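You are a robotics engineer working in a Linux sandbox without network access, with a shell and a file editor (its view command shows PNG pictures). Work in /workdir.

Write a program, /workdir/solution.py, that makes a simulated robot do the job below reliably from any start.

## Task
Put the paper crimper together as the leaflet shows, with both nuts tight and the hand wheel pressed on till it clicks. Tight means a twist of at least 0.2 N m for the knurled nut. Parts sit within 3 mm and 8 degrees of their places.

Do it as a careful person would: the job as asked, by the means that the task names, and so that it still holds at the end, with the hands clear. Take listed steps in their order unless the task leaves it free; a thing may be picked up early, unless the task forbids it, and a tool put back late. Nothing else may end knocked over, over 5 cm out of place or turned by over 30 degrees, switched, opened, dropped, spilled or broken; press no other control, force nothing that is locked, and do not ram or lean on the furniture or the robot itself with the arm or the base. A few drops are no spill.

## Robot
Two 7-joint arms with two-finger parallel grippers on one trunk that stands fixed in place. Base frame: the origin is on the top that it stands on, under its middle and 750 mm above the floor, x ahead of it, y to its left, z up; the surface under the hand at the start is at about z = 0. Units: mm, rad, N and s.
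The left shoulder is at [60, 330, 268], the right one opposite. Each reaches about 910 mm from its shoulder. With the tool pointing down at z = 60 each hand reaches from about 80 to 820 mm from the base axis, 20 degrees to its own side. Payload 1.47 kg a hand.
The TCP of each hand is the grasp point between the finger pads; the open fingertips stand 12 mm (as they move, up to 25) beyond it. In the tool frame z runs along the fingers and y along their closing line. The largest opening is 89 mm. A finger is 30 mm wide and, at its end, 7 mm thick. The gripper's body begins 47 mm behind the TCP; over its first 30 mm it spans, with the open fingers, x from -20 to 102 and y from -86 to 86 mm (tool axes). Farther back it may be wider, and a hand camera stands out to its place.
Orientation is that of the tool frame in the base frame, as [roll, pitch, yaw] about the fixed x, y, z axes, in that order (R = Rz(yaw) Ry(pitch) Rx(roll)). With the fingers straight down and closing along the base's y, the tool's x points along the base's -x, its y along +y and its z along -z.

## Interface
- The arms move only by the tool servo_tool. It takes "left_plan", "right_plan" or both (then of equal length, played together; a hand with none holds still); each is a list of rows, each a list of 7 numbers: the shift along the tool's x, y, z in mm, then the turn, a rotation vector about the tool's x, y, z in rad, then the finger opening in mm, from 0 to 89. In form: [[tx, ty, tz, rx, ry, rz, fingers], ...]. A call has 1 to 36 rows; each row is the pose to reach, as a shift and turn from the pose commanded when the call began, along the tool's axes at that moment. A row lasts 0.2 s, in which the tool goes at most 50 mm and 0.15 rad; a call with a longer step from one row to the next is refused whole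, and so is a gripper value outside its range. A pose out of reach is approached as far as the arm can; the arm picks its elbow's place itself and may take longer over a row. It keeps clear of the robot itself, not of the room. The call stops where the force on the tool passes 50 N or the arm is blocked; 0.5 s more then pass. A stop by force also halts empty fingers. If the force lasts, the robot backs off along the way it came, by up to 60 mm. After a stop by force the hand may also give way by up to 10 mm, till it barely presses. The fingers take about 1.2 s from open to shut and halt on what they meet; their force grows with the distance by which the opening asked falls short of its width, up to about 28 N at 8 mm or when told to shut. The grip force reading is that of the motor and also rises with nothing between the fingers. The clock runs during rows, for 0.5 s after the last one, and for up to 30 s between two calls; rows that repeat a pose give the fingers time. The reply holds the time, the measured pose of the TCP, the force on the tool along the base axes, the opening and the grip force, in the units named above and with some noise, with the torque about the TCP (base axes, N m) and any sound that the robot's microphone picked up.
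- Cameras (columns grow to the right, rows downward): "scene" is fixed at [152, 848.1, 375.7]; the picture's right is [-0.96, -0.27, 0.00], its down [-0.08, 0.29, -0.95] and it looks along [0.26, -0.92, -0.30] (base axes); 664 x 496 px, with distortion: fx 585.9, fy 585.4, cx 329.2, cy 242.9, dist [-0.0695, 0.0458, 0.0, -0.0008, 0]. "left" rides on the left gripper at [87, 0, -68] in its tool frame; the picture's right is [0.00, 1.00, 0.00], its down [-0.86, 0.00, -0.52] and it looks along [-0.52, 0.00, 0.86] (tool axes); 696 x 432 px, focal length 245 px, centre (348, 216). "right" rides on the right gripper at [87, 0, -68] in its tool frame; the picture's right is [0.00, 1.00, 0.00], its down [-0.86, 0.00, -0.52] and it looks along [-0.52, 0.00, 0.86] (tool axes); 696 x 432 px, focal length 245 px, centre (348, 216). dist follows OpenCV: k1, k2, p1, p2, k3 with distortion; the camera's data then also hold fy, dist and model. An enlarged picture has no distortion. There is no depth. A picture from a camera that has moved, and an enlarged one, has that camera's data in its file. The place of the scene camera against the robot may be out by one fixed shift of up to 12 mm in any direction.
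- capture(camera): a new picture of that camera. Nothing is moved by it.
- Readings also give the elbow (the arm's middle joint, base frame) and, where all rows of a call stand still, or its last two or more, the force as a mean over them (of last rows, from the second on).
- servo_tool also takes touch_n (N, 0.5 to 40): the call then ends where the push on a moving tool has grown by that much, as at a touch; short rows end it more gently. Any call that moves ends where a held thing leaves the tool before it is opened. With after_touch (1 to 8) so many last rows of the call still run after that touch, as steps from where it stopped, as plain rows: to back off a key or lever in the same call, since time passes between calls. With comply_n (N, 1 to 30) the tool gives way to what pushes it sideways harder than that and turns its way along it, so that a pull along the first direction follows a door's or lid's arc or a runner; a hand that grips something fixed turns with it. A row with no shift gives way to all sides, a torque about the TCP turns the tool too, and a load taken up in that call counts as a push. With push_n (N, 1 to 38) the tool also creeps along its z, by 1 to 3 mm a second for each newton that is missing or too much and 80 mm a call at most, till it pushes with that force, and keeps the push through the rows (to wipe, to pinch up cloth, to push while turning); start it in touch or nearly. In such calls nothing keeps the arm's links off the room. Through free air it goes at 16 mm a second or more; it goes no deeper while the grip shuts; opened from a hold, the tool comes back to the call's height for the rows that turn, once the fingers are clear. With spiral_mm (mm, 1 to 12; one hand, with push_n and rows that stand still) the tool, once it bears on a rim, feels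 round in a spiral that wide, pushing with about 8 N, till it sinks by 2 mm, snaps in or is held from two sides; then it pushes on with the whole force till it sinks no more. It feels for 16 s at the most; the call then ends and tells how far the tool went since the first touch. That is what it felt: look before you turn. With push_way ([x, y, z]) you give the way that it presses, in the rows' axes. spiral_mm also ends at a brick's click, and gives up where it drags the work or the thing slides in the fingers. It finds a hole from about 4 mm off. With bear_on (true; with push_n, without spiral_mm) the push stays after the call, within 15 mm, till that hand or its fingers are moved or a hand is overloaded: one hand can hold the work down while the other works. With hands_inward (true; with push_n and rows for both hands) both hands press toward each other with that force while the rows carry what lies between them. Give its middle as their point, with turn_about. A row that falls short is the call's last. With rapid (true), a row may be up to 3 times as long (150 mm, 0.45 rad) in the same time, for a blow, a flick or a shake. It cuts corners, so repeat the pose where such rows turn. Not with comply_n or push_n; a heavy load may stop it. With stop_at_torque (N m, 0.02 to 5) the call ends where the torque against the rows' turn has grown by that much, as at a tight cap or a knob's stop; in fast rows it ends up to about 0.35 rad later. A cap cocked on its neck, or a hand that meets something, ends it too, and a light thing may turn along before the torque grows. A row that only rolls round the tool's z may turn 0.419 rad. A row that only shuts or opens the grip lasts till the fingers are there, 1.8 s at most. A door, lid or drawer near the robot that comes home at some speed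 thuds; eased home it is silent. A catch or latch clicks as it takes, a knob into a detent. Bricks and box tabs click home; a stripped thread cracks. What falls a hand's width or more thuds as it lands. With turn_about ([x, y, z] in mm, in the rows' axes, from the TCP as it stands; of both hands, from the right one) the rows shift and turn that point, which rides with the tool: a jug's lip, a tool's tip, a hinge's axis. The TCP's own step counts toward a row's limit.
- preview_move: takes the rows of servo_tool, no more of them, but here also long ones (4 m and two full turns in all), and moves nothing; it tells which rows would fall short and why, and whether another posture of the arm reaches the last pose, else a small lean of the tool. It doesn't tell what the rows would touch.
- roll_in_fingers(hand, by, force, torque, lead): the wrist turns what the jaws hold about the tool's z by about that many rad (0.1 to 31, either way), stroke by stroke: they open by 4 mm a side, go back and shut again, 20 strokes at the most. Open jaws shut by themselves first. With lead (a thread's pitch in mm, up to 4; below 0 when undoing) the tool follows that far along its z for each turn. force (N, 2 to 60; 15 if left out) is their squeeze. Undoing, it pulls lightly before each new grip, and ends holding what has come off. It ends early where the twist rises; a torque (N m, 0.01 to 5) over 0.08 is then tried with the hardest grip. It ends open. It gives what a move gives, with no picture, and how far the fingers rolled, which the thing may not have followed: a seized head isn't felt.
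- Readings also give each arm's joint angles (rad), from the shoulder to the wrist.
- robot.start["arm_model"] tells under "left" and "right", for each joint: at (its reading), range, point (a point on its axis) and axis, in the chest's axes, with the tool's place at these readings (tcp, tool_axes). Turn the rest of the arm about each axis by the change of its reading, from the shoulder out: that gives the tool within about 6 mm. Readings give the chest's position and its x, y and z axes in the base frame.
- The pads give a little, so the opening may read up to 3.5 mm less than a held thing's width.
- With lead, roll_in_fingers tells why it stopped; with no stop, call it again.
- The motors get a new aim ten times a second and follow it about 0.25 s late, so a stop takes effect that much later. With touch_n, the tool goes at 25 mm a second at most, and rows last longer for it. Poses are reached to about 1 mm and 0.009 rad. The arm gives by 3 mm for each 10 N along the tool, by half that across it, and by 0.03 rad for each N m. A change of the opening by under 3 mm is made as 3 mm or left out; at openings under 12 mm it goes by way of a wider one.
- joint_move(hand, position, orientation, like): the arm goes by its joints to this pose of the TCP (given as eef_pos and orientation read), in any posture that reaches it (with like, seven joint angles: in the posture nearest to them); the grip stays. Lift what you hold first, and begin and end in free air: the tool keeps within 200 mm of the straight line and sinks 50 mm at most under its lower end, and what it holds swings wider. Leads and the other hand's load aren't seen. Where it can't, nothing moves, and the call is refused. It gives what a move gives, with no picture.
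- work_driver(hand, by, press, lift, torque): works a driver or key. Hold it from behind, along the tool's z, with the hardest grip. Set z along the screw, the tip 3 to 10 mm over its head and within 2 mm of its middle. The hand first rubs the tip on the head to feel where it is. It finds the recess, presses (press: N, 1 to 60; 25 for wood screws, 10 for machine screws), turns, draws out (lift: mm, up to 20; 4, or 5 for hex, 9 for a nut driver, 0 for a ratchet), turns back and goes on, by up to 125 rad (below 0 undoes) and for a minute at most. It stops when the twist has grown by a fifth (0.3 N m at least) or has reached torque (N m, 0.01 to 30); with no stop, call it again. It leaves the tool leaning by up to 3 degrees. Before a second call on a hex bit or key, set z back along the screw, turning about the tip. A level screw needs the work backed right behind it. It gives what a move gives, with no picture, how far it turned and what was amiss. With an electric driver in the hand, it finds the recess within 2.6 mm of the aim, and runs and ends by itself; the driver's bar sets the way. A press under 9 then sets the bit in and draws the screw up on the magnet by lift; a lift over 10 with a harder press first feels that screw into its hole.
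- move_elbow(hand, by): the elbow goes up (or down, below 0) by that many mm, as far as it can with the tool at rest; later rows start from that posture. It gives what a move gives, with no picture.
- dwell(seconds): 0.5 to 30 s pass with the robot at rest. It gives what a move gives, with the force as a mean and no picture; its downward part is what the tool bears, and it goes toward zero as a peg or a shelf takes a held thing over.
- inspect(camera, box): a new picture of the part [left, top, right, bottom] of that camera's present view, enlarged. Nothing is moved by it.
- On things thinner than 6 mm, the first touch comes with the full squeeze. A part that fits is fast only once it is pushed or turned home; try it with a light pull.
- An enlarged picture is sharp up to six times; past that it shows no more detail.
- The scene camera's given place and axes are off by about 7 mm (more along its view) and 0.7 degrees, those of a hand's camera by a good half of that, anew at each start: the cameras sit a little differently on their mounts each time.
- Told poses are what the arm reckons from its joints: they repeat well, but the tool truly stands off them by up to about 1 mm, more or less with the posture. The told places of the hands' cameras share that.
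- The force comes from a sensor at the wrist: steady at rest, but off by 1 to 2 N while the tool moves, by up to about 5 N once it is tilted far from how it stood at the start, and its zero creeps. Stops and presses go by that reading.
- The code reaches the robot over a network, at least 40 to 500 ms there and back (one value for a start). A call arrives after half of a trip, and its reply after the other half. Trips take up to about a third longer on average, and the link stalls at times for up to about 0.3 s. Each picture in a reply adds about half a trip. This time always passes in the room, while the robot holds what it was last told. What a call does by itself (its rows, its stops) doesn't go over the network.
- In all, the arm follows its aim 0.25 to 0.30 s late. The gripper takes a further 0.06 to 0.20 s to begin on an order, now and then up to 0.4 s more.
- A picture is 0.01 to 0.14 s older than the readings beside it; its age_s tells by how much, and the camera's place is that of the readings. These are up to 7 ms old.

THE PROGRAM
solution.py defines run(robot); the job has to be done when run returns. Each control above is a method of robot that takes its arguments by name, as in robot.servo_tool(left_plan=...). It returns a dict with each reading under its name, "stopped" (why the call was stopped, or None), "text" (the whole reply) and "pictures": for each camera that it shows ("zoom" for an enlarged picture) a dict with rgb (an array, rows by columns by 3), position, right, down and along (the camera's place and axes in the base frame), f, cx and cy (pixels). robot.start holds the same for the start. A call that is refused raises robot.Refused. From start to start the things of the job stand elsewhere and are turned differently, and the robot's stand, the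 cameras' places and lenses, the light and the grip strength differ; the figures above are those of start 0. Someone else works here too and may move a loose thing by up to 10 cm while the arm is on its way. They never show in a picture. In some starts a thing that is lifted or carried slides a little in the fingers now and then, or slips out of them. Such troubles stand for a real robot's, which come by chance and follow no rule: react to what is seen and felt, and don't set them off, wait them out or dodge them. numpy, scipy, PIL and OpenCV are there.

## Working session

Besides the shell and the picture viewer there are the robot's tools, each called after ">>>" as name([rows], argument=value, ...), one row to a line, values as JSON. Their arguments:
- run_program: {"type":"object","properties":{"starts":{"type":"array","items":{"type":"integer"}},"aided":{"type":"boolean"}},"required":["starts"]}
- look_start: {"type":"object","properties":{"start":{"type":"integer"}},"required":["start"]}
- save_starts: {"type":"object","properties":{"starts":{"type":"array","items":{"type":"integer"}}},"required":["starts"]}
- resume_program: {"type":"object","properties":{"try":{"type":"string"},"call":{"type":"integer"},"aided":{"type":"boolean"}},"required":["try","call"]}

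Start 0 reads:
time_s: 0.0
left_eef_pos: [387.5, 60.4, 290.2]
left_orientation: [3.14, 0.002, 3.137]
left_ft_force: [0.0, 0.0, 0.0]
left_torque: [0.0, 0.0, 0.0]
left_opening: 88.8
left_grip_force: 0.1
left_joint angles: [0.695, -0.183, -0.005, 2.059, -0.003, 1.267, -2.454]
left_elbow: [59.1, 331.1, 566.0]
right_eef_pos: [368.1, -281.6, 337.0]
right_orientation: [3.136, 0.0, 3.136]
right_ft_force: [0.0, 0.0, 0.0]
right_torque: [0.0, 0.0, 0.0]
right_opening: 88.8
right_grip_force: 0.0
right_joint angles: [1.243, -0.845, -0.689, 2.21, -0.494, 1.634, -2.431]
right_elbow: [30.2, -522.9, 493.2]
chest position: [0.0, 0.1, 267.9]
chest axes: [[1.0, -0.0002, 0.0], [0.0002, 1.0, 0.0], [0.0, 0.0, 1.0]]
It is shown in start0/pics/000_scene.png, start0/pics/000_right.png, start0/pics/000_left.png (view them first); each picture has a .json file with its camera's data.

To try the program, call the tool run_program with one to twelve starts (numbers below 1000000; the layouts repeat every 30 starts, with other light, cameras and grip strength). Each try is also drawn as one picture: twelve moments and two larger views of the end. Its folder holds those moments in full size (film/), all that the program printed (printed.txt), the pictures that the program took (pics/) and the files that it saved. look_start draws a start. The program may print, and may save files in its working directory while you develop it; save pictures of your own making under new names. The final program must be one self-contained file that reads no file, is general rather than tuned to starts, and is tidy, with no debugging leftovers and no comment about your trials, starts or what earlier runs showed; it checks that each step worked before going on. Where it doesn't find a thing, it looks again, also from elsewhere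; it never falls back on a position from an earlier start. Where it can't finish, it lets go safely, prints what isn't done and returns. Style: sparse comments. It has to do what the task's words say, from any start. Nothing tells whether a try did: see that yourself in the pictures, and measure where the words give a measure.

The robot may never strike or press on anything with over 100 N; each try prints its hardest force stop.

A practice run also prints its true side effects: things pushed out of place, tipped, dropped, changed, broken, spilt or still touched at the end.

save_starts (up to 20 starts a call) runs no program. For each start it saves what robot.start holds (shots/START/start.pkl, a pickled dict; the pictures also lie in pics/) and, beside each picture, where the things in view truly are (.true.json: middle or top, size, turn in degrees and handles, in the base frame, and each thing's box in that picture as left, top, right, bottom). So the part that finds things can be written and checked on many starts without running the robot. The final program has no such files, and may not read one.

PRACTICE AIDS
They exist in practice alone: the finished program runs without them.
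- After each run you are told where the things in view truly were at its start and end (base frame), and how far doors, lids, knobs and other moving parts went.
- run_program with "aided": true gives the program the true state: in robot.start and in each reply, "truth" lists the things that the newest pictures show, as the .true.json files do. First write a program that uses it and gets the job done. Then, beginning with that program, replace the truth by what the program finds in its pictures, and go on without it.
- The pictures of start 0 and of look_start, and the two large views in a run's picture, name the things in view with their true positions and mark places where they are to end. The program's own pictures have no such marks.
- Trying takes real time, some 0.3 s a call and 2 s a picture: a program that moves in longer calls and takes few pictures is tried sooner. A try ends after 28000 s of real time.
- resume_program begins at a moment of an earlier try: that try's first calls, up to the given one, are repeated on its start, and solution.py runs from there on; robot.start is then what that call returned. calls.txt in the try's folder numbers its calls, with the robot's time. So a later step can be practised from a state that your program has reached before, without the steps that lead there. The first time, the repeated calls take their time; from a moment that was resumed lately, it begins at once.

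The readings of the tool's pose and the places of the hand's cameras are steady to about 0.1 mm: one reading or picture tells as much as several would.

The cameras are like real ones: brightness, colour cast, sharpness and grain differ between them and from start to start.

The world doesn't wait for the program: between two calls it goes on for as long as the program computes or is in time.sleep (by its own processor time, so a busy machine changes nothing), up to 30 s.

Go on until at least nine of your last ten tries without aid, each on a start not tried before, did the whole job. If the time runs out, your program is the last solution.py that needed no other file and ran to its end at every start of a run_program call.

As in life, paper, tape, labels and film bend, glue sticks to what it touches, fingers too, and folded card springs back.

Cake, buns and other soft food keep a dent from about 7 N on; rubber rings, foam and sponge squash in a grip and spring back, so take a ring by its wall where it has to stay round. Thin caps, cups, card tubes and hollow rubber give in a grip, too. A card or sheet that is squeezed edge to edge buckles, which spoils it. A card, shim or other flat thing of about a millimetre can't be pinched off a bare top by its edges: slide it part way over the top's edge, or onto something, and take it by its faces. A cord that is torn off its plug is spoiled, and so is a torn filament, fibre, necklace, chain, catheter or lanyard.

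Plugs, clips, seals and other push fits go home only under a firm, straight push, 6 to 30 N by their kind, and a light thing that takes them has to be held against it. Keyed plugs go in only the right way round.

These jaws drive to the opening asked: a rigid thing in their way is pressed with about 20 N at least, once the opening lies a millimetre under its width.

```bash
cd /workdir; ls -laR . | head -50; cat start0/pics/*.json; nproc; free -g; python3 -V; pip list 2>/dev/null | head -50
```

```text
.:
total 16
drwxr-xr-x  4 agent agent 4096 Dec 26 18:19 .
drwxr-xr-x 22 root  root  4096 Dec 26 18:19 ..
drwxr-xr-x  2 agent agent 4096 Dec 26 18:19 pics
drwxr-xr-x  3 agent agent 4096 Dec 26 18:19 start0

./pics:
total 8
drwxr-xr-x 2 agent agent 4096 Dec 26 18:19 .
drwxr-xr-x 4 agent agent 4096 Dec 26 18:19 ..

./start0:
total 12
drwxr-xr-x 3 agent agent 4096 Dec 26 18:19 .
drwxr-xr-x 4 agent agent 4096 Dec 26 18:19 ..
drwxr-xr-x 2 agent agent 4096 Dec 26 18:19 pics

./start0/pics:
total 1480
drwxr-xr-x 2 agent agent   4096 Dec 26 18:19 .
drwxr-xr-x 3 agent agent   4096 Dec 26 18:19 ..
-rw-r--r-- 1 agent agent    190 Jan  1  1970 000_left.json
-rw-r--r-- 1 agent agent 458559 Jan  1  1970 000_left.png
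-rw-r--r-- 1 agent agent    193 Jan  1  1970 000_right.json
-rw-r--r-- 1 agent agent 518495 Jan  1  1970 000_right.png
-rw-r--r-- 1 agent agent    272 Jan  1  1970 000_scene.json
-rw-r--r-- 1 agent agent 512016 Jan  1  1970 000_scene.png
{"position": [299.5, 61.1, 357.2], "right": [0.0046, 1.0, 0.0027], "down": [0.8548, -0.0054, 0.519], "along": [0.519, -0.0001, -0.8548], "f": 245.0, "cx": 348.0, "cy": 216.0, "age_s": 0.031}{"position": [281.4, -281.3, 404.8], "right": [0.0055, 1.0, 0.0055], "down": [0.8553, -0.0076, 0.5181], "along": [0.5181, 0.0019, -0.8553], "f": 245.0, "cx": 348.0, "cy": 216.0, "age_s": 0.046}{"position": [152.0, 848.1, 375.7], "right": [-0.9622, -0.2723, 0.0], "down": [-0.0821, 0.2902, -0.9534], "along": [0.2597, -0.9174, -0.3016], "f": 585.9, "cx": 329.2, "cy": 242.9, "fy": 585.4, "dist": [-0.0695, 0.0458, 0.0, -0.0008, 0], "model": "radial", "age_s": 0.017}2
               total        used        free      shared  buff/cache   available
Mem:               3           0           3           0           0           3
Swap:              0           0           0
Python 3.13.15
```

View /workdir/start0/pics/000_scene.png

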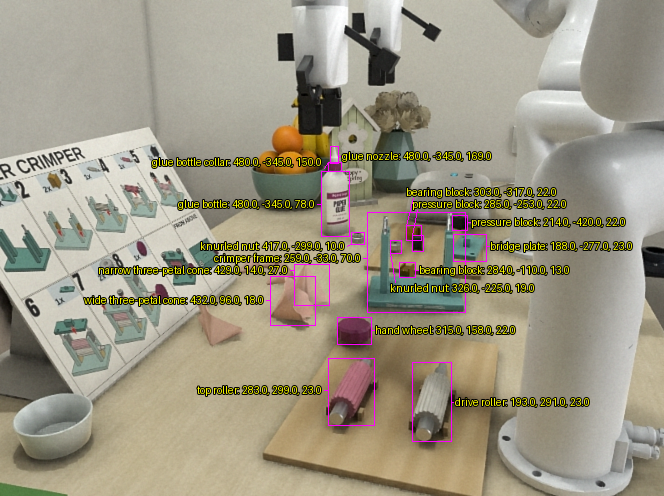

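View /workdir/start0/pics/000_right.png

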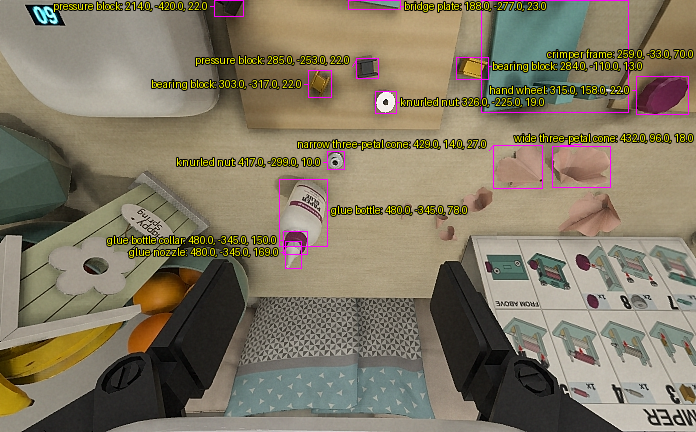

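View /workdir/start0/pics/000_left.png

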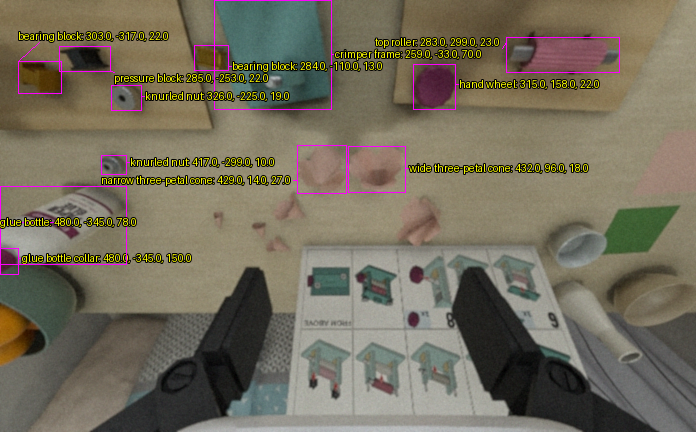

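>>> save_starts(starts=[0,1,2,3,4,5,6,7,8,9,10,11,12,13,14,15,16,17,18,19])

```text
shots/0: start.pkl, pics/000_scene.true.json, pics/000_right.true.json, pics/000_left.true.json
shots/1: start.pkl, pics/000_scene.true.json, pics/000_right.true.json, pics/000_left.true.json
shots/2: start.pkl, pics/000_scene.true.json, pics/000_right.true.json, pics/000_left.true.json
shots/3: start.pkl, pics/000_scene.true.json, pics/000_right.true.json, pics/000_left.true.json
shots/4: start.pkl, pics/000_scene.true.json, pics/000_right.true.json, pics/000_left.true.json
shots/5: start.pkl, pics/000_scene.true.json, pics/000_right.true.json, pics/000_left.true.json
shots/6: start.pkl, pics/000_scene.true.json, pics/000_right.true.json, pics/000_left.true.json
shots/7: start.pkl, pics/000_scene.true.json, pics/000_right.true.json, pics/000_left.true.json
shots/8: start.pkl, pics/000_scene.true.json, pics/000_right.true.json, pics/000_left.true.json
shots/9: start.pkl, pics/000_scene.true.json, pics/000_right.true.json, pics/000_left.true.json
shots/10: start.pkl, pics/000_scene.true.json, pics/000_right.true.json, pics/000_left.true.json
shots/11: start.pkl, pics/000_scene.true.json, pics/000_right.true.json, pics/000_left.true.json
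shots/12: start.pkl, pics/000_scene.true.json, pics/000_right.true.json, pics/000_left.true.json
shots/13: start.pkl, pics/000_scene.true.json, pics/000_right.true.json, pics/000_left.true.json
shots/14: start.pkl, pics/000_scene.true.json, pics/000_right.true.json, pics/000_left.true.json
shots/15: start.pkl, pics/000_scene.true.json, pics/000_right.true.json, pics/000_left.true.json
shots/16: start.pkl, pics/000_scene.true.json, pics/000_right.true.json, pics/000_left.true.json
shots/17: start.pkl, pics/000_scene.true.json, pics/000_right.true.json, pics/000_left.true.json
shots/18: start.pkl, pics/000_scene.true.json, pics/000_right.true.json, pics/000_left.true.json
shots/19: start.pkl, pics/000_scene.true.json, pics/000_right.true.json, pics/000_left.true.json
```

>>> look_start(start=1)

```text
time_s: 0.0
left_eef_pos: [377.4, 104.2, 351.5]
left_orientation: [3.14, 0.0, 3.141]
left_ft_force: [0.0, 0.0, 0.0]
left_torque: [0.0, 0.0, 0.0]
left_opening: 88.8
left_grip_force: 0.1
left_joint angles: [0.864, -0.304, -0.204, 1.99, -0.063, 1.452, -2.464]
left_elbow: [43.1, 365.9, 563.0]
right_eef_pos: [398.4, -234.8, 329.9]
right_orientation: [-3.138, 0.0, -3.142]
right_ft_force: [0.0, 0.0, 0.0]
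right_torque: [0.0, 0.0, 0.0]
right_opening: 88.8
right_grip_force: 0.1
right_joint angles: [1.337, -0.67, -0.756, 2.142, -0.445, 1.531, -2.423]
right_elbow: [60.1, -486.0, 520.8]
chest position: [-0.1, 0.1, 268.0]
chest axes: [[1.0, -0.0002, 0.0], [0.0002, 1.0, 0.0], [0.0, 0.0, 1.0]]
pictures: runs/002_start1/pics/000_scene.png, runs/002_start1/pics/000_right.png, runs/002_start1/pics/000_left.png
```

>>> save_starts(starts=[20,21,22,23,24,25,26,27,28,29])

```text
shots/20: start.pkl, pics/000_scene.true.json, pics/000_right.true.json, pics/000_left.true.json
shots/21: start.pkl, pics/000_scene.true.json, pics/000_right.true.json, pics/000_left.true.json
shots/22: start.pkl, pics/000_scene.true.json, pics/000_right.true.json, pics/000_left.true.json
shots/23: start.pkl, pics/000_scene.true.json, pics/000_right.true.json, pics/000_left.true.json
shots/24: start.pkl, pics/000_scene.true.json, pics/000_right.true.json, pics/000_left.true.json
shots/25: start.pkl, pics/000_scene.true.json, pics/000_right.true.json, pics/000_left.true.json
shots/26: start.pkl, pics/000_scene.true.json, pics/000_right.true.json, pics/000_left.true.json
shots/27: start.pkl, pics/000_scene.true.json, pics/000_right.true.json, pics/000_left.true.json
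shots/28: start.pkl, pics/000_scene.true.json, pics/000_right.true.json, pics/000_left.true.json
shots/29: start.pkl, pics/000_scene.true.json, pics/000_right.true.json, pics/000_left.true.json
```

```bash
cd /workdir; cat shots/0/pics/000_scene.true.json; echo; python3 -c "
import pickle
d=pickle.load(open('shots/0/start.pkl','rb'))
for k,v in d.items():
    if k=='pictures':
        for c,p in v.items(): print(c,{a:(b if a!='rgb' else b.shape) for a,b in p.items()})
    else: print(k,v)
"; python3 -c "import cv2,scipy,numpy;print(cv2.__version__,scipy.__version__,numpy.__version__)"; python3 -c "import matplotlib"; python3 -c "import mujoco"; which gcc g++
```

```text
{"time_s": 0.0, "things": [{"name": "crimper frame", "centre": [259.0, -33.0, 70.0], "size": [150.0, 110.0, 139.0], "yaw": -172.0, "tilt": 0, "foot_top_z": [0.0, 139.0], "box": [367, 212, 465, 312]}, {"name": "bearing block", "centre": [284.0, -110.0, 13.0], "size": [20.0, 26.0, 26.0], "yaw": -12.0, "tilt": 90, "foot_top_z": [0.0, 26.0], "box": [399, 262, 415, 277]}, {"name": "pressure block", "centre": [285.0, -253.0, 22.0], "size": [20.0, 26.0, 26.0], "yaw": -172.0, "tilt": 0, "foot_top_z": [9.0, 35.0], "box": [412, 235, 423, 251]}, {"name": "bearing block", "centre": [303.0, -317.0, 22.0], "size": [20.0, 26.0, 26.0], "yaw": -120.0, "tilt": 0, "foot_top_z": [9.0, 35.0], "box": [406, 225, 421, 240]}, {"name": "pressure block", "centre": [214.0, -420.0, 22.0], "size": [20.0, 26.0, 26.0], "yaw": -132.0, "tilt": 0, "foot_top_z": [9.0, 35.0], "box": [452, 215, 467, 230]}, {"name": "drive roller", "centre": [193.0, 291.0, 23.0], "size": [29.0, 29.0, 142.0], "yaw": 178.0, "tilt": 90, "foot_top_z": [8.0, 39.0], "box": [412, 362, 451, 441]}, {"name": "top roller", "centre": [283.0, 299.0, 23.0], "size": [29.0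, 29.0, 120.0], "yaw": 178.0, "tilt": 90, "foot_top_z": [8.0, 39.0], "box": [328, 358, 374, 425]}, {"name": "bridge plate", "centre": [188.0, -277.0, 23.0], "size": [128.0, 52.0, 28.0], "yaw": -97.0, "tilt": 0, "foot_top_z": [9.0, 37.0], "box": [453, 234, 486, 261]}, {"name": "knurled nut", "centre": [417.0, -299.0, 10.0], "size": [27.0, 27.0, 19.0], "yaw": -124.0, "tilt": 180, "foot_top_z": [0.0, 19.0], "box": [351, 232, 364, 244]}, {"name": "knurled nut", "centre": [326.0, -225.0, 19.0], "size": [27.0, 27.0, 19.0], "yaw": -115.0, "tilt": 0, "foot_top_z": [9.0, 28.0], "box": [390, 240, 401, 253]}, {"name": "hand wheel", "centre": [315.0, 158.0, 22.0], "size": [46.0, 46.0, 25.0], "yaw": 60.0, "tilt": 0, "foot_top_z": [9.0, 34.0], "box": [337, 317, 371, 344]}, {"name": "glue nozzle", "centre": [480.0, -345.0, 169.0], "moves": "turns", "axis": [0.0, 0.0, 1.0], "pivot": [480.0, -345.0, 158.0], "now": 120.0, "shut_open": [0.0, 120.0], "box": [330, 146, 338, 163]}, {"name": "glue bottle collar", "centre": [480.0, -345.0, 150.0], "size": [29.0, 28.0, 16.0], "yaw": -128.0, "tilt": 0, "foot_top_z": [142.0, 158.0], "box": [328, 162, 341, 171]}, {"name": "wide three-petal cone", "centre": [432.0, 96.0, 18.0], "corners": [[458.0, 102.0, 4.0], [397.0, 130.0, 16.0], [396.0, 75.0, 0.0], [418.0, 53.0, 26.0]], "top_z": 67.0, "own_corners": [[397.0, 130.0, 16.0], [405.0, 57.0, 9.0], [423.0, 57.0, 30.0], [458.0, 102.0, 3.0]], "lies_open": 0.49, "box": [270, 276, 315, 325]}, {"name": "narrow three-petal cone", "centre": [429.0, 14.0, 27.0], "corners": [[467.0, 22.0, 3.0], [441.0, 49.0, 0.0], [390.0, 26.0, 1.0], [438.0, -27.0, 1.0]], "top_z": 58.0, "own_corners": [[403.0, 43.0, 2.0], [417.0, -24.0, 2.0], [454.0, -14.0, 2.0], [460.0, 41.0, 1.0]], "lies_open": 0.67, "box": [294, 264, 329, 305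]}, {"name": "glue bottle", "centre": [480.0, -345.0, 78.0], "size": [61.0, 41.0, 155.0], "yaw": -128.0, "tilt": 0, "foot_top_z": [0.0, 155.0], "box": [321, 171, 349, 236]}]}
stopped None
text time_s: 0.0
left_eef_pos: [387.5, 60.4, 290.2]
left_orientation: [3.14, 0.002, 3.137]
left_ft_force: [0.0, 0.0, 0.0]
left_torque: [0.0, 0.0, 0.0]
left_opening: 88.8
left_grip_force: 0.1
left_joint angles: [0.695, -0.183, -0.005, 2.059, -0.003, 1.267, -2.454]
left_elbow: [59.1, 331.1, 566.0]
right_eef_pos: [368.1, -281.6, 337.0]
right_orientation: [3.136, 0.0, 3.136]
right_ft_force: [0.0, 0.0, 0.0]
right_torque: [0.0, 0.0, 0.0]
right_opening: 88.8
right_grip_force: 0.0
right_joint angles: [1.243, -0.845, -0.689, 2.21, -0.494, 1.634, -2.431]
right_elbow: [30.2, -522.9, 493.2]
chest position: [0.0, 0.1, 267.9]
chest axes: [[1.0, -0.0002, 0.0], [0.0002, 1.0, 0.0], [0.0, 0.0, 1.0]]
time_s 0.0
left_eef_pos [387.5, 60.4, 290.2]
left_orientation [3.14, 0.002, 3.137]
left_ft_force [0.0, 0.0, 0.0]
left_torque [0.0, 0.0, 0.0]
left_opening 88.8
left_grip_force 0.1
left_joint angles [0.695, -0.183, -0.005, 2.059, -0.003, 1.267, -2.454]
left_elbow [59.1, 331.1, 566.0]
right_eef_pos [368.1, -281.6, 337.0]
right_orientation [3.136, 0.0, 3.136]
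right_ft_force [0.0, 0.0, 0.0]
right_torque [0.0, 0.0, 0.0]
right_opening 88.8
right_grip_force 0.0
right_joint angles [1.243, -0.845, -0.689, 2.21, -0.494, 1.634, -2.431]
right_elbow [30.2, -522.9, 493.2]
chest position [0.0, 0.1, 267.9]
chest axes [[1.0, -0.0002, 0.0], [0.0002, 1.0, 0.0], [0.0, 0.0, 1.0]]
scene {'position': array([152. , 848.1, 375.7]), 'right': array([-0.9622, -0.2723,  0.    ]), 'down': array([-0.0821,  0.2902, -0.9534]), 'along': array([ 0.2597, -0.9174, -0.3016]), 'f': 585.9, 'cx': 329.2, 'cy': 242.9, 'fy': 585.4, 'dist': array([-0.0695,  0.0458,  0.    , -0.0008,  0.    ]), 'model': 'radial', 'age_s': 0.017, 'rgb': (496, 664, 3)}
right {'position': array([ 281.4, -281.3,  404.8]), 'right': array([0.0055, 1.    , 0.0055]), 'down': array([ 0.8553, -0.0076,  0.5181]), 'along': array([ 0.5181,  0.0019, -0.8553]), 'f': 245.0, 'cx': 348.0, 'cy': 216.0, 'age_s': 0.046, 'rgb': (432, 696, 3)}
left {'position': array([299.5,  61.1, 357.2]), 'right': array([0.0046, 1.    , 0.0027]), 'down': array([ 0.8548, -0.0054,  0.519 ]), 'along': array([ 5.190e-01, -1.000e-04, -8.548e-01]), 'f': 245.0, 'cx': 348.0, 'cy': 216.0, 'age_s': 0.031, 'rgb': (432, 696, 3)}
arm_model {'left': {'at': [0.69534, -0.18396, -0.00471, 2.05862, -0.00367, 1.26693, -2.45411], 'range': [[-3.05433, 3.05433], [-2.02458, 2.05949], [-3.05433, 3.05433], [-0.05236, 3.15905], [-3.05433, 3.05433], [-1.65806, 3.10669], [-3.05433, 3.05433]], 'point': [[60.0, 330.0, 0.0], [60.0, 330.0, 0.0], [18.9, 364.3, 288.1], [58.6, 331.4, 297.7], [328.4, 108.5, 269.1], [328.4, 108.5, 269.1], [387.1, 60.2, 172.1]], 'axis': [[0.0, 0.0, -1.0], [0.6406, 0.7679, 0.0], [0.1404, -0.1171, -0.9831], [0.6371, 0.7708, -0.0009], [-0.7353, 0.6081, 0.2993], [0.6379, 0.7701, 0.0026], [-0.0017, -0.002, 1.0]], 'slides': [False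, False, False, False, False, False, False], 'tcp': [387.3, 60.5, 22.3], 'tool_axes': [[-1.0, 0.0042, -0.0016], [0.0042, 1.0, 0.002], [0.0017, 0.002, -1.0]]}, 'right': {'at': [1.2425, -0.84456, -0.68906, 2.21046, -0.49323, 1.63415, -2.43089], 'range': [[-3.05433, 3.05433], [-2.02458, 2.05949], [-3.05433, 3.05433], [-0.05236, 3.15905], [-3.05433, 3.05433], [-1.65806, 3.10669], [-3.05433, 3.05433]], 'point': [[60.0, -330.0, 0.0], [60.0, -330.0, 0.0], [-10.6, -537.4, 194.6], [29.6, -522.7, 224.9], [310.2, -332.0, 315.7], [310.2, -332.0, 315.7], [368.1, -282.2, 219.0]], 'axis': [[0.0, 0.0, 1.0], [-0.9466, 0.3224, 0.0], [-0.241, -0.7078, 0.664], [-0.5946, 0.6485, 0.4754], [0.7593, 0.6473, 0.0667], [-0.6489, 0.7608, 0.0033], [0.0005, 0.0047, -1.0]], 'slides': [False, False, False, False, False, False, False], 'tcp': [368.1, -281.5, 69.2], 'tool_axes': [[-1.0, 0.0046, -0.0004], [0.0046, 1.0, 0.0047], [0.0005, 0.0047, -1.0]]}}
4.12.0 1.16.1 2.3.5Traceback (most recent call last):
  File "<string>", line 1, in <module>
    import matplotlib
ModuleNotFoundError: No module named 'matplotlib'
which: no gcc in (/usr/local/sbin:/usr/local/bin:/usr/sbin:/usr/bin:/sbin:/bin)
which: no g++ in (/usr/local/sbin:/usr/local/bin:/usr/sbin:/usr/bin:/sbin:/bin)
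```

View /workdir/runs/002_start1/pics/000_scene.png

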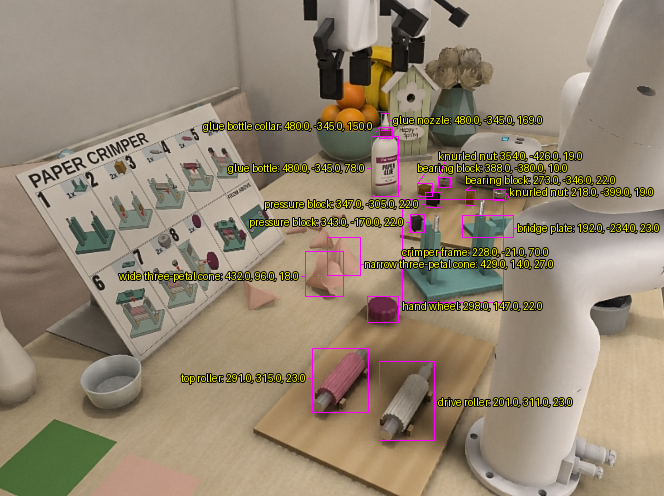

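```bash
cd /workdir; cat > tab.py <<'E'
import json,glob
T={}
for s in range(30):
    seen={}
    for c in ['scene','left','right']:
        d=json.load(open(f'shots/{s}/pics/000_{c}.true.json'))
        for t in d['things']:
            seen[(t['name'],tuple(t['centre']))]=t
    T[s]=list(seen.values())
import pickle; pickle.dump(T,open('truth.pkl','wb'))
names=sorted({t['name'] for s in T for t in T[s]})
print(names)
for n in ['crimper frame','drive roller','top roller','hand wheel','bridge plate','glue bottle']:
    print(n)
    print(' | '.join(f"{s}:{t['centre'][0]:.0f},{t['centre'][1]:.0f},{t['centre'][2]:.0f} y{t['yaw']:.0f} t{t['tilt']}" for s in T for t in T[s] if t['name']==n))
for s in T:
    print(s,' | '.join(f"{t['name'][0]} {t['centre'][0]:.0f},{t['centre'][1]:.0f},{t['centre'][2]:.0f} y{t['yaw']:.0f} t{t['tilt']}" for t in sorted(T[s],key=lambda t:t['name']) if t['name'] in('bearing block','pressure block','knurled nut')))
E
python3 tab.py
```

```text
['bearing block', 'bird house ornament', 'bridge plate', 'crimper frame', 'drive roller', 'flattened three-petal cone', 'glue bottle', 'glue bottle collar', 'glue nozzle', 'hand wheel', 'knurled nut', 'leaflet', 'nail lamp', 'narrow three-petal cone', 'one-petal cone', 'oval sign', 'paper bud', 'parts board', 'pressure block', 'rose bouquet', 'sixty second key', 'thirty second key', 'top roller', 'wide three-petal cone', 'wide two-petal cone']
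crimper frame
0:259,-33,70 y-172 t0 | 1:228,-21,70 y40 t0 | 2:225,-3,70 y98 t0 | 3:280,13,70 y103 t0 | 4:315,27,70 y-77 t0 | 5:260,-38,70 y-26 t0 | 6:259,-7,70 y-74 t0 | 7:295,4,70 y-107 t0 | 8:299,-14,70 y-108 t0 | 9:257,-3,70 y-165 t0 | 10:260,-27,70 y-96 t0 | 11:299,-5,70 y-121 t0 | 12:231,-8,70 y-98 t0 | 13:215,-19,70 y167 t0 | 14:303,37,70 y-171 t0 | 15:229,-22,70 y148 t0 | 16:305,9,70 y-103 t0 | 17:295,-21,70 y-156 t0 | 18:242,-22,70 y-92 t0 | 19:248,7,70 y-169 t0 | 20:219,-27,70 y55 t0 | 21:206,-8,70 y66 t0 | 22:308,4,70 y-85 t0 | 23:218,4,70 y-18 t0 | 24:263,-43,70 y-177 t0 | 25:295,1,70 y-115 t0 | 26:233,-2,70 y-79 t0 | 27:210,-33,70 y179 t0 | 28:217,4,70 y-162 t0 | 29:300,2,70 y69 t0
drive roller
0:193,291,23 y178 t90 | 1:201,311,23 y175 t90 | 2:184,304,23 y179 t90 | 3:212,323,23 y-177 t90 | 4:204,316,23 y-171 t90 | 5:208,297,23 y-176 t90 | 6:210,314,23 y-172 t90 | 7:211,300,23 y-180 t90 | 8:197,288,23 y180 t90 | 9:218,309,23 y180 t90 | 10:184,315,23 y179 t90 | 11:199,304,23 y-177 t90 | 12:218,280,23 y-175 t90 | 13:201,316,23 y-178 t90 | 14:213,310,23 y-173 t90 | 15:209,314,23 y-174 t90 | 16:212,316,23 y175 t90 | 17:210,308,23 y172 t90 | 18:210,304,23 y-177 t90 | 19:210,302,23 y-171 t90 | 20:204,314,23 y178 t90 | 21:219,295,23 y-179 t90 | 22:193,317,23 y176 t90 | 23:216,291,23 y175 t90 | 24:202,300,23 y-177 t90 | 25:214,307,23 y-179 t90 | 26:214,298,23 y-177 t90 | 27:205,277,23 y-174 t90 | 28:212,301,23 y174 t90 | 29:211,315,23 y177 t90
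top roller
0:283,299,23 y178 t90 | 1:291,315,23 y175 t90 | 2:274,313,23 y179 t90 | 3:301,338,23 y-177 t90 | 4:291,340,23 y-171 t90 | 5:297,315,23 y-176 t90 | 6:297,337,23 y-172 t90 | 7:301,311,23 y-180 t90 | 8:287,299,23 y180 t90 | 9:308,320,23 y180 t90 | 10:274,325,23 y179 t90 | 11:288,320,23 y-177 t90 | 12:307,299,23 y-175 t90 | 13:290,330,23 y-178 t90 | 14:301,332,23 y-173 t90 | 15:297,334,23 y-174 t90 | 16:303,319,23 y175 t90 | 17:301,307,23 y172 t90 | 18:300,320,23 y-177 t90 | 19:298,327,23 y-171 t90 | 20:294,321,23 y178 t90 | 21:309,308,23 y-179 t90 | 22:283,322,23 y176 t90 | 23:307,294,23 y175 t90 | 24:292,316,23 y-177 t90 | 25:304,319,23 y-179 t90 | 26:304,314,23 y-177 t90 | 27:294,298,23 y-174 t90 | 28:303,303,23 y174 t90 | 29:301,321,23 y177 t90
hand wheel
0:315,158,22 y60 t0 | 1:298,147,22 y47 t0 | 2:293,190,22 y-19 t0 | 3:348,221,22 y-25 t0 | 4:354,230,22 y-31 t0 | 5:332,184,22 y-109 t0 | 6:196,170,22 y113 t0 | 7:183,179,22 y-97 t0 | 8:342,196,22 y12 t0 | 9:221,199,22 y12 t0 | 10:295,140,22 y-40 t0 | 11:226,135,22 y104 t0 | 12:388,237,14 y-99 t6 | 13:196,170,22 y40 t0 | 14:337,216,22 y137 t0 | 15:324,196,22 y32 t0 | 16:365,196,14 y45 t7 | 17:384,362,14 y92 t6 | 18:223,182,22 y-2 t0 | 19:379,303,14 y-130 t6 | 20:273,121,14 y-48 t7 | 21:293,142,22 y4 t0 | 22:274,185,22 y-176 t0 | 23:193,174,22 y73 t0 | 24:372,217,14 y99 t7 | 25:228,188,22 y-83 t0 | 26:361,195,22 y-42 t0 | 27:244,131,22 y64 t0 | 28:310,182,22 y-156 t0 | 29:233,125,14 y-104 t7
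bridge plate
0:188,-277,23 y-97 t0 | 1:192,-234,23 y40 t0 | 2:189,-227,23 y160 t0 | 3:190,-259,23 y-89 t0 | 4:343,-148,23 y-174 t0 | 5:240,-215,23 y-88 t0 | 6:240,-215,23 y-88 t0 | 7:188,-124,20 y180 t15 | 8:226,-192,23 y-83 t0 | 9:246,-168,23 y142 t0 | 10:182,-207,23 y143 t0 | 11:209,-209,23 y150 t0 | 12:239,-202,23 y-178 t0 | 13:190,-184,23 y150 t0 | 14:195,-172,23 y66 t0 | 15:203,-255,23 y105 t0 | 16:202,-165,23 y82 t0 | 17:192,-217,23 y19 t0 | 18:183,-347,23 y100 t0 | 19:219,-207,23 y-175 t0 | 20:240,-215,23 y-88 t0 | 21:240,-215,23 y-88 t0 | 22:253,-129,22 y14 t12 | 23:206,-280,23 y78 t0 | 24:235,-274,23 y179 t0 | 25:200,-245,23 y-5 t0 | 26:219,-138,23 y176 t0 | 27:258,-331,23 y92 t0 | 28:181,-142,23 y174 t0 | 29:190,-208,23 y74 t0
glue bottle
0:480,-345,78 y-128 t0 | 1:480,-345,78 y-128 t0 | 3:480,-345,78 y-128 t0 | 5:480,-345,78 y-128 t0 | 7:480,-345,78 y-128 t0 | 8:480,-345,78 y-128 t0 | 11:480,-345,78 y-128 t0 | 12:480,-345,78 y-128 t0 | 13:480,-345,78 y-128 t0 | 14:480,-345,78 y-128 t0 | 15:480,-345,78 y-128 t0 | 16:480,-345,78 y-128 t0 | 17:480,-345,78 y-128 t0 | 18:480,-345,78 y-128 t0 | 21:480,-345,78 y-128 t0 | 22:480,-345,78 y-128 t0 | 23:480,-345,78 y-128 t0 | 24:480,-345,78 y-128 t0 | 25:480,-345,78 y-128 t0 | 26:480,-345,78 y-128 t0 | 28:480,-345,78 y-128 t0 | 29:480,-345,78 y-128 t0
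0 b 284,-110,13 y-12 t90 | b 303,-317,22 y-120 t0 | k 417,-299,10 y-124 t180 | k 326,-225,19 y-115 t0 | p 285,-253,22 y-172 t0 | p 214,-420,22 y-132 t0
1 b 273,-346,22 y7 t0 | b 388,-380,10 y-19 t90 | k 218,-399,19 y-154 t0 | k 354,-426,19 y-178 t0 | p 347,-305,22 y86 t0 | p 343,-170,22 y-140 t0
2 b 335,-212,22 y141 t0 | b 358,-419,22 y160 t0 | k 186,-371,19 y-8 t0 | k 189,-420,19 y166 t0 | p 292,-144,22 y-64 t0 | p 285,-375,22 y-149 t0
3 b 352,-169,22 y-166 t0 | b 360,-391,22 y-48 t0 | k 349,-231,19 y30 t0 | k 360,-280,19 y-15 t0 | p 195,-364,22 y24 t0 | p 261,-421,22 y-7 t0
4 b 381,-276,10 y-123 t90 | b 183,-247,22 y-68 t0 | k 268,-423,19 y-165 t0 | k 345,-397,19 y66 t0 | p 294,-217,22 y151 t0 | p 344,-314,22 y12 t0
5 b 309,-272,22 y124 t0 | b 391,-381,10 y-122 t90 | k 250,-311,19 y76 t0 | k 232,-394,19 y38 t0 | p 199,-327,22 y-177 t0 | p 280,-418,22 y119 t0
6 b 274,-343,22 y-16 t0 | b 384,-375,10 y108 t90 | k 325,-420,19 y50 t0 | k 188,-343,19 y131 t0 | p 354,-282,22 y-82 t0 | p 208,-395,22 y-28 t0
7 b 195,-324,22 y63 t0 | b 249,-320,22 y-81 t0 | k 304,-392,19 y113 t0 | k 387,-398,13 y-90 t90 | p 295,-233,22 y90 t0 | p 321,-114,10 y-144 t90
8 b 246,-366,22 y87 t0 | b 329,-236,22 y81 t0 | k 184,-394,19 y-118 t0 | k 342,-357,19 y-7 t0 | p 263,-407,22 y12 t0 | p 366,-301,22 y7 t0
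9 b 345,-313,22 y-145 t0 | b 277,-338,22 y164 t0 | k 377,-225,19 y-76 t0 | k 227,-336,19 y67 t0 | p 230,-261,22 y27 t0 | p 338,-367,22 y16 t0
10 b 380,-309,13 y72 t90 | b 297,-226,22 y-93 t0 | k 308,-171,19 y-145 t0 | k 315,-276,19 y75 t0 | p 377,-206,17 y-77 t24 | p 358,-333,22 y-128 t0
11 b 200,-331,22 y-152 t0 | b 388,-382,10 y-139 t90 | k 244,-341,19 y-97 t0 | k 308,-298,19 y-167 t0 | p 377,-268,18 y-122 t26 | p 362,-330,22 y66 t0
12 b 260,-335,22 y-3 t0 | b 335,-129,22 y-42 t0 | k 368,-394,19 y142 t0 | k 191,-348,19 y-91 t0 | p 266,-288,22 y-41 t0 | p 377,-176,22 y154 t0
13 b 391,-209,10 y179 t90 | b 248,-312,22 y-14 t0 | k 207,-325,19 y-4 t0 | k 294,-352,19 y-123 t0 | p 210,-431,22 y70 t0 | p 354,-116,10 y-38 t90
14 b 323,-267,22 y-172 t0 | b 347,-155,22 y-8 t0 | k 342,-401,19 y39 t0 | k 220,-316,19 y-41 t0 | p 184,-395,22 y-19 t0 | p 264,-377,22 y-115 t0
15 b 324,-165,22 y-84 t0 | b 348,-375,22 y-42 t0 | k 332,-218,19 y153 t0 | k 205,-409,19 y30 t0 | p 320,-416,22 y177 t0 | p 194,-368,22 y-93 t0
16 b 278,-315,22 y-145 t0 | b 301,-246,22 y-77 t0 | k 207,-417,19 y151 t0 | k 310,-136,19 y-78 t0 | p 238,-271,22 y-113 t0 | p 361,-396,22 y146 t0
17 b 350,-341,22 y-96 t0 | b 315,-287,22 y-52 t0 | k 287,-350,19 y35 t0 | k 299,-172,19 y10 t0 | p 379,-400,18 y-118 t23 | p 207,-396,22 y49 t0
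18 b 264,-116,10 y164 t90 | b 391,-420,13 y60 t90 | k 295,-126,12 y-132 t53 | k 286,-327,19 y-42 t0 | p 250,-205,22 y-94 t0 | p 185,-157,22 y-160 t0
19 b 218,-140,22 y164 t0 | b 389,-436,13 y85 t90 | k 305,-402,19 y-146 t0 | k 226,-411,19 y-114 t0 | p 385,-326,10 y135 t90 | p 272,-318,22 y21 t0
20 b 230,-323,22 y111 t0 | b 281,-310,22 y-153 t0 | k 181,-292,19 y-116 t0 | k 383,-152,13 y-75 t90 | p 361,-279,22 y-18 t0 | p 242,-431,22 y119 t0
21 b 324,-320,22 y14 t0 | b 231,-332,22 y82 t0 | k 306,-264,19 y85 t0 | p 328,-403,22 y92 t0 | p 364,-201,22 y131 t0
22 b 391,-413,10 y-143 t90 | b 363,-193,22 y-66 t0 | k 359,-333,19 y-84 t0 | k 192,-347,19 y-137 t0 | p 312,-327,22 y50 t0 | p 317,-417,22 y-144 t0
23 b 353,-285,22 y-82 t0 | b 337,-147,22 y8 t0 | k 297,-393,19 y89 t0 | k 360,-404,19 y-45 t0 | p 396,-331,13 y-88 t90 | p 302,-289,22 y-119 t0
24 b 355,-181,22 y38 t0 | b 249,-413,22 y16 t0 | k 181,-330,19 y75 t0 | k 338,-388,19 y99 t0 | p 186,-161,22 y-80 t0 | p 376,-289,13 y160 t0
25 b 244,-155,22 y144 t0 | b 330,-237,22 y-47 t0 | k 330,-312,19 y126 t0 | k 212,-323,19 y-63 t0 | p 183,-408,22 y101 t0 | p 322,-402,22 y-83 t0
26 b 281,-237,22 y32 t0 | b 307,-405,22 y11 t0 | k 251,-289,19 y127 t0 | k 311,-347,19 y23 t0 | p 356,-266,22 y137 t0 | p 186,-312,22 y-40 t0
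27 b 377,-135,22 y-9 t0 | b 320,-408,22 y-90 t0 | k 305,-201,19 y-1 t0 | k 193,-359,19 y-23 t0 | p 403,-427,10 y-15 t90 | p 368,-261,22 y140 t0
28 b 261,-234,22 y140 t0 | b 385,-403,13 y113 t90 | k 372,-127,10 y144 t7 | k 351,-353,19 y2 t0 | p 296,-383,22 y135 t0 | p 184,-236,22 y-71 t0
29 b 358,-370,22 y128 t0 | b 325,-129,22 y165 t0 | k 370,-160,10 y-175 t7 | k 264,-390,19 y-74 t0 | p 306,-287,22 y-93 t0 | p 217,-373,22 y-11 t0
```

```bash
cd /workdir; python3 - <<'E'
import pickle
T=pickle.load(open('truth.pkl','rb'))
for n in ['leaflet','parts board','nail lamp','bird house ornament','paper bud','one-petal cone','rose bouquet','oval sign']:
    print(n)
    k=0
    for s in T:
        for t in T[s]:
            if t['name']==n and k<6: print('  ',s,{a:b for a,b in t.items() if a not in('box','name')}); k+=1
E
mkdir -p dev; cat > dev/lib0.py <<'E'
import numpy as np, cv2, pickle, time
from scipy.spatial.transform import Rotation as Rot
def rpy(o): return Rot.from_euler('xyz',o).as_matrix()
def Rz(a): return Rot.from_rotvec([0,0,a]).as_matrix()
def Ry(a): return Rot.from_rotvec([0,a,0]).as_matrix()
def Rx(a): return Rot.from_rotvec([a,0,0]).as_matrix()
DOWN=np.diag([-1.,1,-1])
CAMP=np.array([87.,0,-68]); CAMA=np.array([-0.519,0,0.8548])
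class B:
    def __init__(s,robot):
        s.r=robot; s.last=dict(robot.start); s.op={h:s.last[h+'_opening'] for h in('left','right')}
    def up(s,r):
        s.last.update(r); return r
    def pose(s,h): return np.array(s.last[h+'_eef_pos'],float),rpy(s.last[h+'_orientation'])
    def go(s,h,p,R=None,op=None,step=40,hold=1,**kw):
        for it in range(4):
            p0,R0=s.pose(h)
            if R is None: R=R0
            if op is None: op=s.op[h]
            s.op[h]=op
            d=R0.T@(np.array(p,float)-p0); w=Rot.from_matrix(R0.T@R).as_rotvec()
            n=int(max(1,np.ceil(np.linalg.norm(d)/step),np.ceil(np.linalg.norm(w)/0.14)))
            m=min(n,36-hold)
            rows=[[*(d*k/n),*(w*k/n),op] for k in range(1,m+1)]
            rows+= [rows[-1]]*hold
            r=s.up(s.r.servo_tool(**{h+'_plan':[[float(x) for x in q] for q in rows]},**kw))
            if r['stopped']: print('stopped',r['stopped']); break
            if m==n: break
        return r
    def look(s,h,target,dist,R):
        p=np.array(target,float)-dist*(R@CAMA)-R@CAMP
        return s.go(h,p,R)
E
cat > dev/e1.py <<'E'
def run(robot):
    b=B(robot)
    t=time.time()
    r=robot.inspect(camera='scene',box=[0,110,260,400]); print(r['text'],time.time()-t); print({k:(v if k!='rgb' else v.shape) for k,v in r['pictures']['zoom'].items()})
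    R=Rz(0.35)@Ry(-0.35)@DOWN
    r=b.go('left',[430,180,260],R); print(r['text'],r.keys(),r['pictures'].keys(),time.time()-t)
    r=robot.capture(camera='left'); print(r['text'],time.time()-t)
    for bx in ([200,60,500,260],[130,40,360,200],[340,40,570,200],[130,170,360,330],[340,170,570,330]):
        r=robot.inspect(camera='left',box=bx); print(r['text'],time.time()-t); print({k:(v if k!='rgb' else v.shape) for k,v in r['pictures']['zoom'].items()})
E
cat dev/lib0.py dev/e1.py > solution.py
```

```text
leaflet
   2 {'centre': [668.0, 180.0, 133.0], 'size': [420.0, 193.0, 265.0], 'yaw': -90.0, 'tilt': 0, 'foot_top_z': [0.0, 265.0]}
   12 {'centre': [668.0, 180.0, 133.0], 'size': [420.0, 193.0, 265.0], 'yaw': -90.0, 'tilt': 0, 'foot_top_z': [0.0, 265.0]}
   23 {'centre': [663.0, 175.0, 133.0], 'size': [420.0, 193.0, 265.0], 'yaw': -90.0, 'tilt': 0, 'foot_top_z': [0.0, 265.0]}
   24 {'centre': [668.0, 180.0, 133.0], 'size': [420.0, 193.0, 265.0], 'yaw': -90.0, 'tilt': 0, 'foot_top_z': [0.0, 265.0]}
parts board
   3 {'centre': [262.0, -285.0, 5.0], 'size': [300.0, 210.0, 9.0], 'yaw': -90.0, 'tilt': 0, 'foot_top_z': [0.0, 9.0]}
   5 {'centre': [262.0, -285.0, 5.0], 'size': [300.0, 210.0, 9.0], 'yaw': -90.0, 'tilt': 0, 'foot_top_z': [0.0, 9.0]}
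   21 {'centre': [262.0, -285.0, 5.0], 'size': [300.0, 210.0, 9.0], 'yaw': -90.0, 'tilt': 0, 'foot_top_z': [0.0, 9.0]}
   28 {'centre': [262.0, -285.0, 5.0], 'size': [300.0, 210.0, 9.0], 'yaw': -90.0, 'tilt': 0, 'foot_top_z': [0.0, 9.0]}
nail lamp
   20 {'centre': [249.0, -564.0, 50.0], 'size': [210.0, 197.0, 99.0], 'yaw': -90.0, 'tilt': 0, 'foot_top_z': [0.0, 99.0]}
bird house ornament
   3 {'centre': [509.0, -607.0, 138.0], 'size': [153.0, 50.0, 276.0], 'yaw': -144.0, 'tilt': 0, 'foot_top_z': [0.0, 277.0]}
   14 {'centre': [509.0, -607.0, 138.0], 'size': [153.0, 50.0, 276.0], 'yaw': -144.0, 'tilt': 0, 'foot_top_z': [0.0, 277.0]}
   16 {'centre': [509.0, -607.0, 138.0], 'size': [153.0, 50.0, 276.0], 'yaw': -144.0, 'tilt': 0, 'foot_top_z': [0.0, 277.0]}
   25 {'centre': [509.0, -607.0, 138.0], 'size': [153.0, 50.0, 276.0], 'yaw': -144.0, 'tilt': 0, 'foot_top_z': [0.0, 277.0]}
paper bud
   18 {'centre': [520.0, -169.0, 4.0], 'corners': [[536.0, -171.0, 2.0], [504.0, -158.0, 5.0], [502.0, -172.0, 5.0], [535.0, -175.0, 2.0]], 'top_z': 13.0, 'own_corners': [[504.0, -158.0, 5.0], [502.0, -172.0, 5.0], [535.0, -175.0, 2.0], [536.0, -171.0, 2.0]], 'lies_open': 1.0}
one-petal cone
   18 {'centre': [540.0, -101.0, 6.0], 'corners': [[557.0, -99.0, 2.0], [524.0, -89.0, 13.0], [523.0, -111.0, 11.0], [557.0, -103.0, 2.0]], 'top_z': 21.0, 'own_corners': [[524.0, -89.0, 13.0], [523.0, -111.0, 11.0], [557.0, -103.0, 2.0], [557.0, -99.0, 2.0]], 'lies_open': 0.84}
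rose bouquet
   20 {'centre': [427.0, -811.0, 145.0], 'size': [189.0, 193.0, 276.0], 'yaw': -90.0, 'tilt': 0, 'foot_top_z': [6.0, 284.0]}
oval sign
   14 {'centre': [500.0, -595.0, 91.0], 'size': [86.0, 3.0, 65.0], 'yaw': -144.0, 'tilt': 0, 'foot_top_z': [58.0, 123.0]}
   16 {'centre': [500.0, -595.0, 91.0], 'size': [86.0, 3.0, 65.0], 'yaw': -144.0, 'tilt': 0, 'foot_top_z': [58.0, 123.0]}
```

>>> run_program(starts=[0])

```text
start 0: the program ran to its end; ended at 3 s after 8 calls; force stops 0; side effects: none; picture: runs/004_start0/film.png
truly, at the start (base frame, mm): crimper frame middle [259.0, -33.0, 70.0], turned -172.0 degrees; bearing block middle [284.0, -110.0, 13.0], turned -12.0 degrees; pressure block middle [285.0, -253.0, 22.0], turned -172.0 degrees; bearing block middle [303.0, -317.0, 22.0], turned -120.0 degrees; pressure block middle [214.0, -420.0, 22.0], turned -132.0 degrees; drive roller middle [193.0, 291.0, 23.0], turned 178.0 degrees; top roller middle [283.0, 299.0, 23.0], turned 178.0 degrees; bridge plate middle [188.0, -277.0, 23.0], turned -97.0 degrees; knurled nut middle [417.0, -299.0, 10.0], turned -124.0 degrees; knurled nut middle [326.0, -225.0, 19.0], turned -115.0 degrees; hand wheel middle [315.0, 158.0, 22.0], turned 60.0 degrees; glue nozzle middle [480.0, -345.0, 169.0], turned to 120.0 degrees (shut 0.0, open 120.0); glue bottle collar middle [480.0, -345.0, 150.0], turned -128.0 degrees; wide three-petal cone middle [432.0, 96.0, 18.0], its own corners [[397.0, 130.0, 16.0], [405.0, 57.0, 9.0], [423.0, 57.0, 30.0], [458.0, 102.0, 3.0]], 49% lying open; narrow three-petal cone middle [429.0, 14.0, 27.0], its own corners [[403.0, 43.0, 2.0], [417.0, -24.0, 2.0], [454.0, -14.0, 2.0], [460.0, 41.0, 1.0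]], 67% lying open; glue bottle middle [480.0, -345.0, 78.0], turned -128.0 degrees
truly, at the end (base frame, mm): crimper frame middle [259.0, -33.0, 70.0], turned -172.0 degrees; bearing block middle [284.0, -110.0, 13.0], turned -12.0 degrees; pressure block middle [285.0, -253.0, 22.0], turned -172.0 degrees; bearing block middle [303.0, -317.0, 22.0], turned -120.0 degrees; pressure block middle [214.0, -420.0, 22.0], turned -132.0 degrees; drive roller middle [193.0, 291.0, 23.0], turned 178.0 degrees; top roller middle [283.0, 299.0, 23.0], turned 178.0 degrees; bridge plate middle [188.0, -277.0, 23.0], turned -97.0 degrees; knurled nut middle [417.0, -299.0, 10.0], turned -124.0 degrees; knurled nut middle [326.0, -225.0, 19.0], turned -115.0 degrees; hand wheel middle [315.0, 158.0, 22.0], turned 60.0 degrees; glue nozzle middle [480.0, -345.0, 169.0], turned to 120.0 degrees (shut 0.0, open 120.0); glue bottle collar middle [480.0, -345.0, 150.0], turned -128.0 degrees; wide three-petal cone middle [432.0, 96.0, 18.0], its own corners [[397.0, 130.0, 16.0], [405.0, 57.0, 9.0], [423.0, 57.0, 30.0], [458.0, 102.0, 3.0]], 49% lying open; flattened three-petal cone middle [509.0, 186.0, 12.0], its own corners [[501.0, 207.0, 1.0], [474.0, 158.0, 0.0], [560.0, 142.0, 5.0], [505.0, 208.0, 3.0]], 62% lying open; leaflet middle [668.0, 180.0, 133.0], turned -90.0 degrees
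truly, parts that move: glue nozzle turns from 0 (shut) to 120 (open) degrees: 120 at the start, 120 to 120 on the way, 120 at the end
tion: [3.136, 0.0, 3.136]
right_ft_force: [0.1, -0.1, -0.2]
right_torque: [0.01, 0.01, 0.0]
right_opening: 88.8
right_grip_force: 0.0
right_joint angles: [1.243, -0.845, -0.689, 2.211, -0.494, 1.634, -2.431]
right_elbow: [30.2, -522.9, 493.2]
left joints allow a turn about the tool's z of: [1.047, -6.109]
chest position: [0.0, 0.1, 267.9]
chest axes: [[1.0, 0.0001, 0.0], [-0.0001, 1.0, 0.0], [0.0, 0.0, 1.0]] dict_keys(['stopped', 'text', 'time_s', 'left_eef_pos', 'left_orientation', 'left_ft_force', 'left_torque', 'left_opening', 'left_grip_force', 'left_joint angles', 'left_elbow', 'right_eef_pos', 'right_orientation', 'right_ft_force', 'right_torque', 'right_opening', 'right_grip_force', 'right_joint angles', 'right_elbow', "left joints allow a turn about the tool's z of", 'chest position', 'chest axes', 'pictures']) dict_keys([]) 4.0428314208984375
taken 5.161315202713013
2.16 times; it has an f, cx and cy of its own 5.918241500854492
{'position': array([330.8, 144.7, 293.9]), 'right': array([-3.436e-01,  9.392e-01, -4.000e-04]), 'down': array([0.5891, 0.2158, 0.7788]), 'along': array([ 0.7314,  0.2673, -0.6274]), 'f': 529.2, 'cx': 343.7, 'cy': 337.0, 'age_s': 0.02, 'rgb': (432, 696, 3)}
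2.70 times; it has an f, cx and cy of its own 6.608837366104126
{'position': array([330.8, 144.8, 293.9]), 'right': array([-3.435e-01,  9.392e-01, -3.000e-04]), 'down': array([0.5892, 0.2158, 0.7787]), 'along': array([ 0.7313,  0.2673, -0.6274]), 'f': 661.5, 'cx': 626.1, 'cy': 475.2, 'age_s': 0.033, 'rgb': (432, 696, 3)}
2.70 times; it has an f, cx and cy of its own 7.4504265785217285
{'position': array([330.8, 144.8, 293.9]), 'right': array([-3.435e-01,  9.392e-01, -4.000e-04]), 'down': array([0.5892, 0.2158, 0.7787]), 'along': array([ 0.7313,  0.2673, -0.6275]), 'f': 661.5, 'cx': 59.1, 'cy': 475.2, 'age_s': 0.03, 'rgb': (432, 696, 3)}
2.70 times; it has an f, cx and cy of its own 8.188133239746094
{'position': array([330.8, 144.8, 293.9]), 'right': array([-3.435e-01,  9.392e-01, -4.000e-04]), 'down': array([0.5892, 0.2158, 0.7786]), 'along': array([ 0.7313,  0.2673, -0.6275]), 'f': 661.5, 'cx': 626.1, 'cy': 124.2, 'age_s': 0.024, 'rgb': (432, 696, 3)}
2.70 times; it has an f, cx and cy of its own 8.946632146835327
{'position': array([330.8, 144.7, 293.9]), 'right': array([-3.435e-01,  9.392e-01, -4.000e-04]), 'down': array([0.5892, 0.2158, 0.7786]), 'along': array([ 0.7313,  0.2672, -0.6275]), 'f': 661.5, 'cx': 59.1, 'cy': 124.2, 'age_s': 0.027, 'rgb': (432, 696, 3)}
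```

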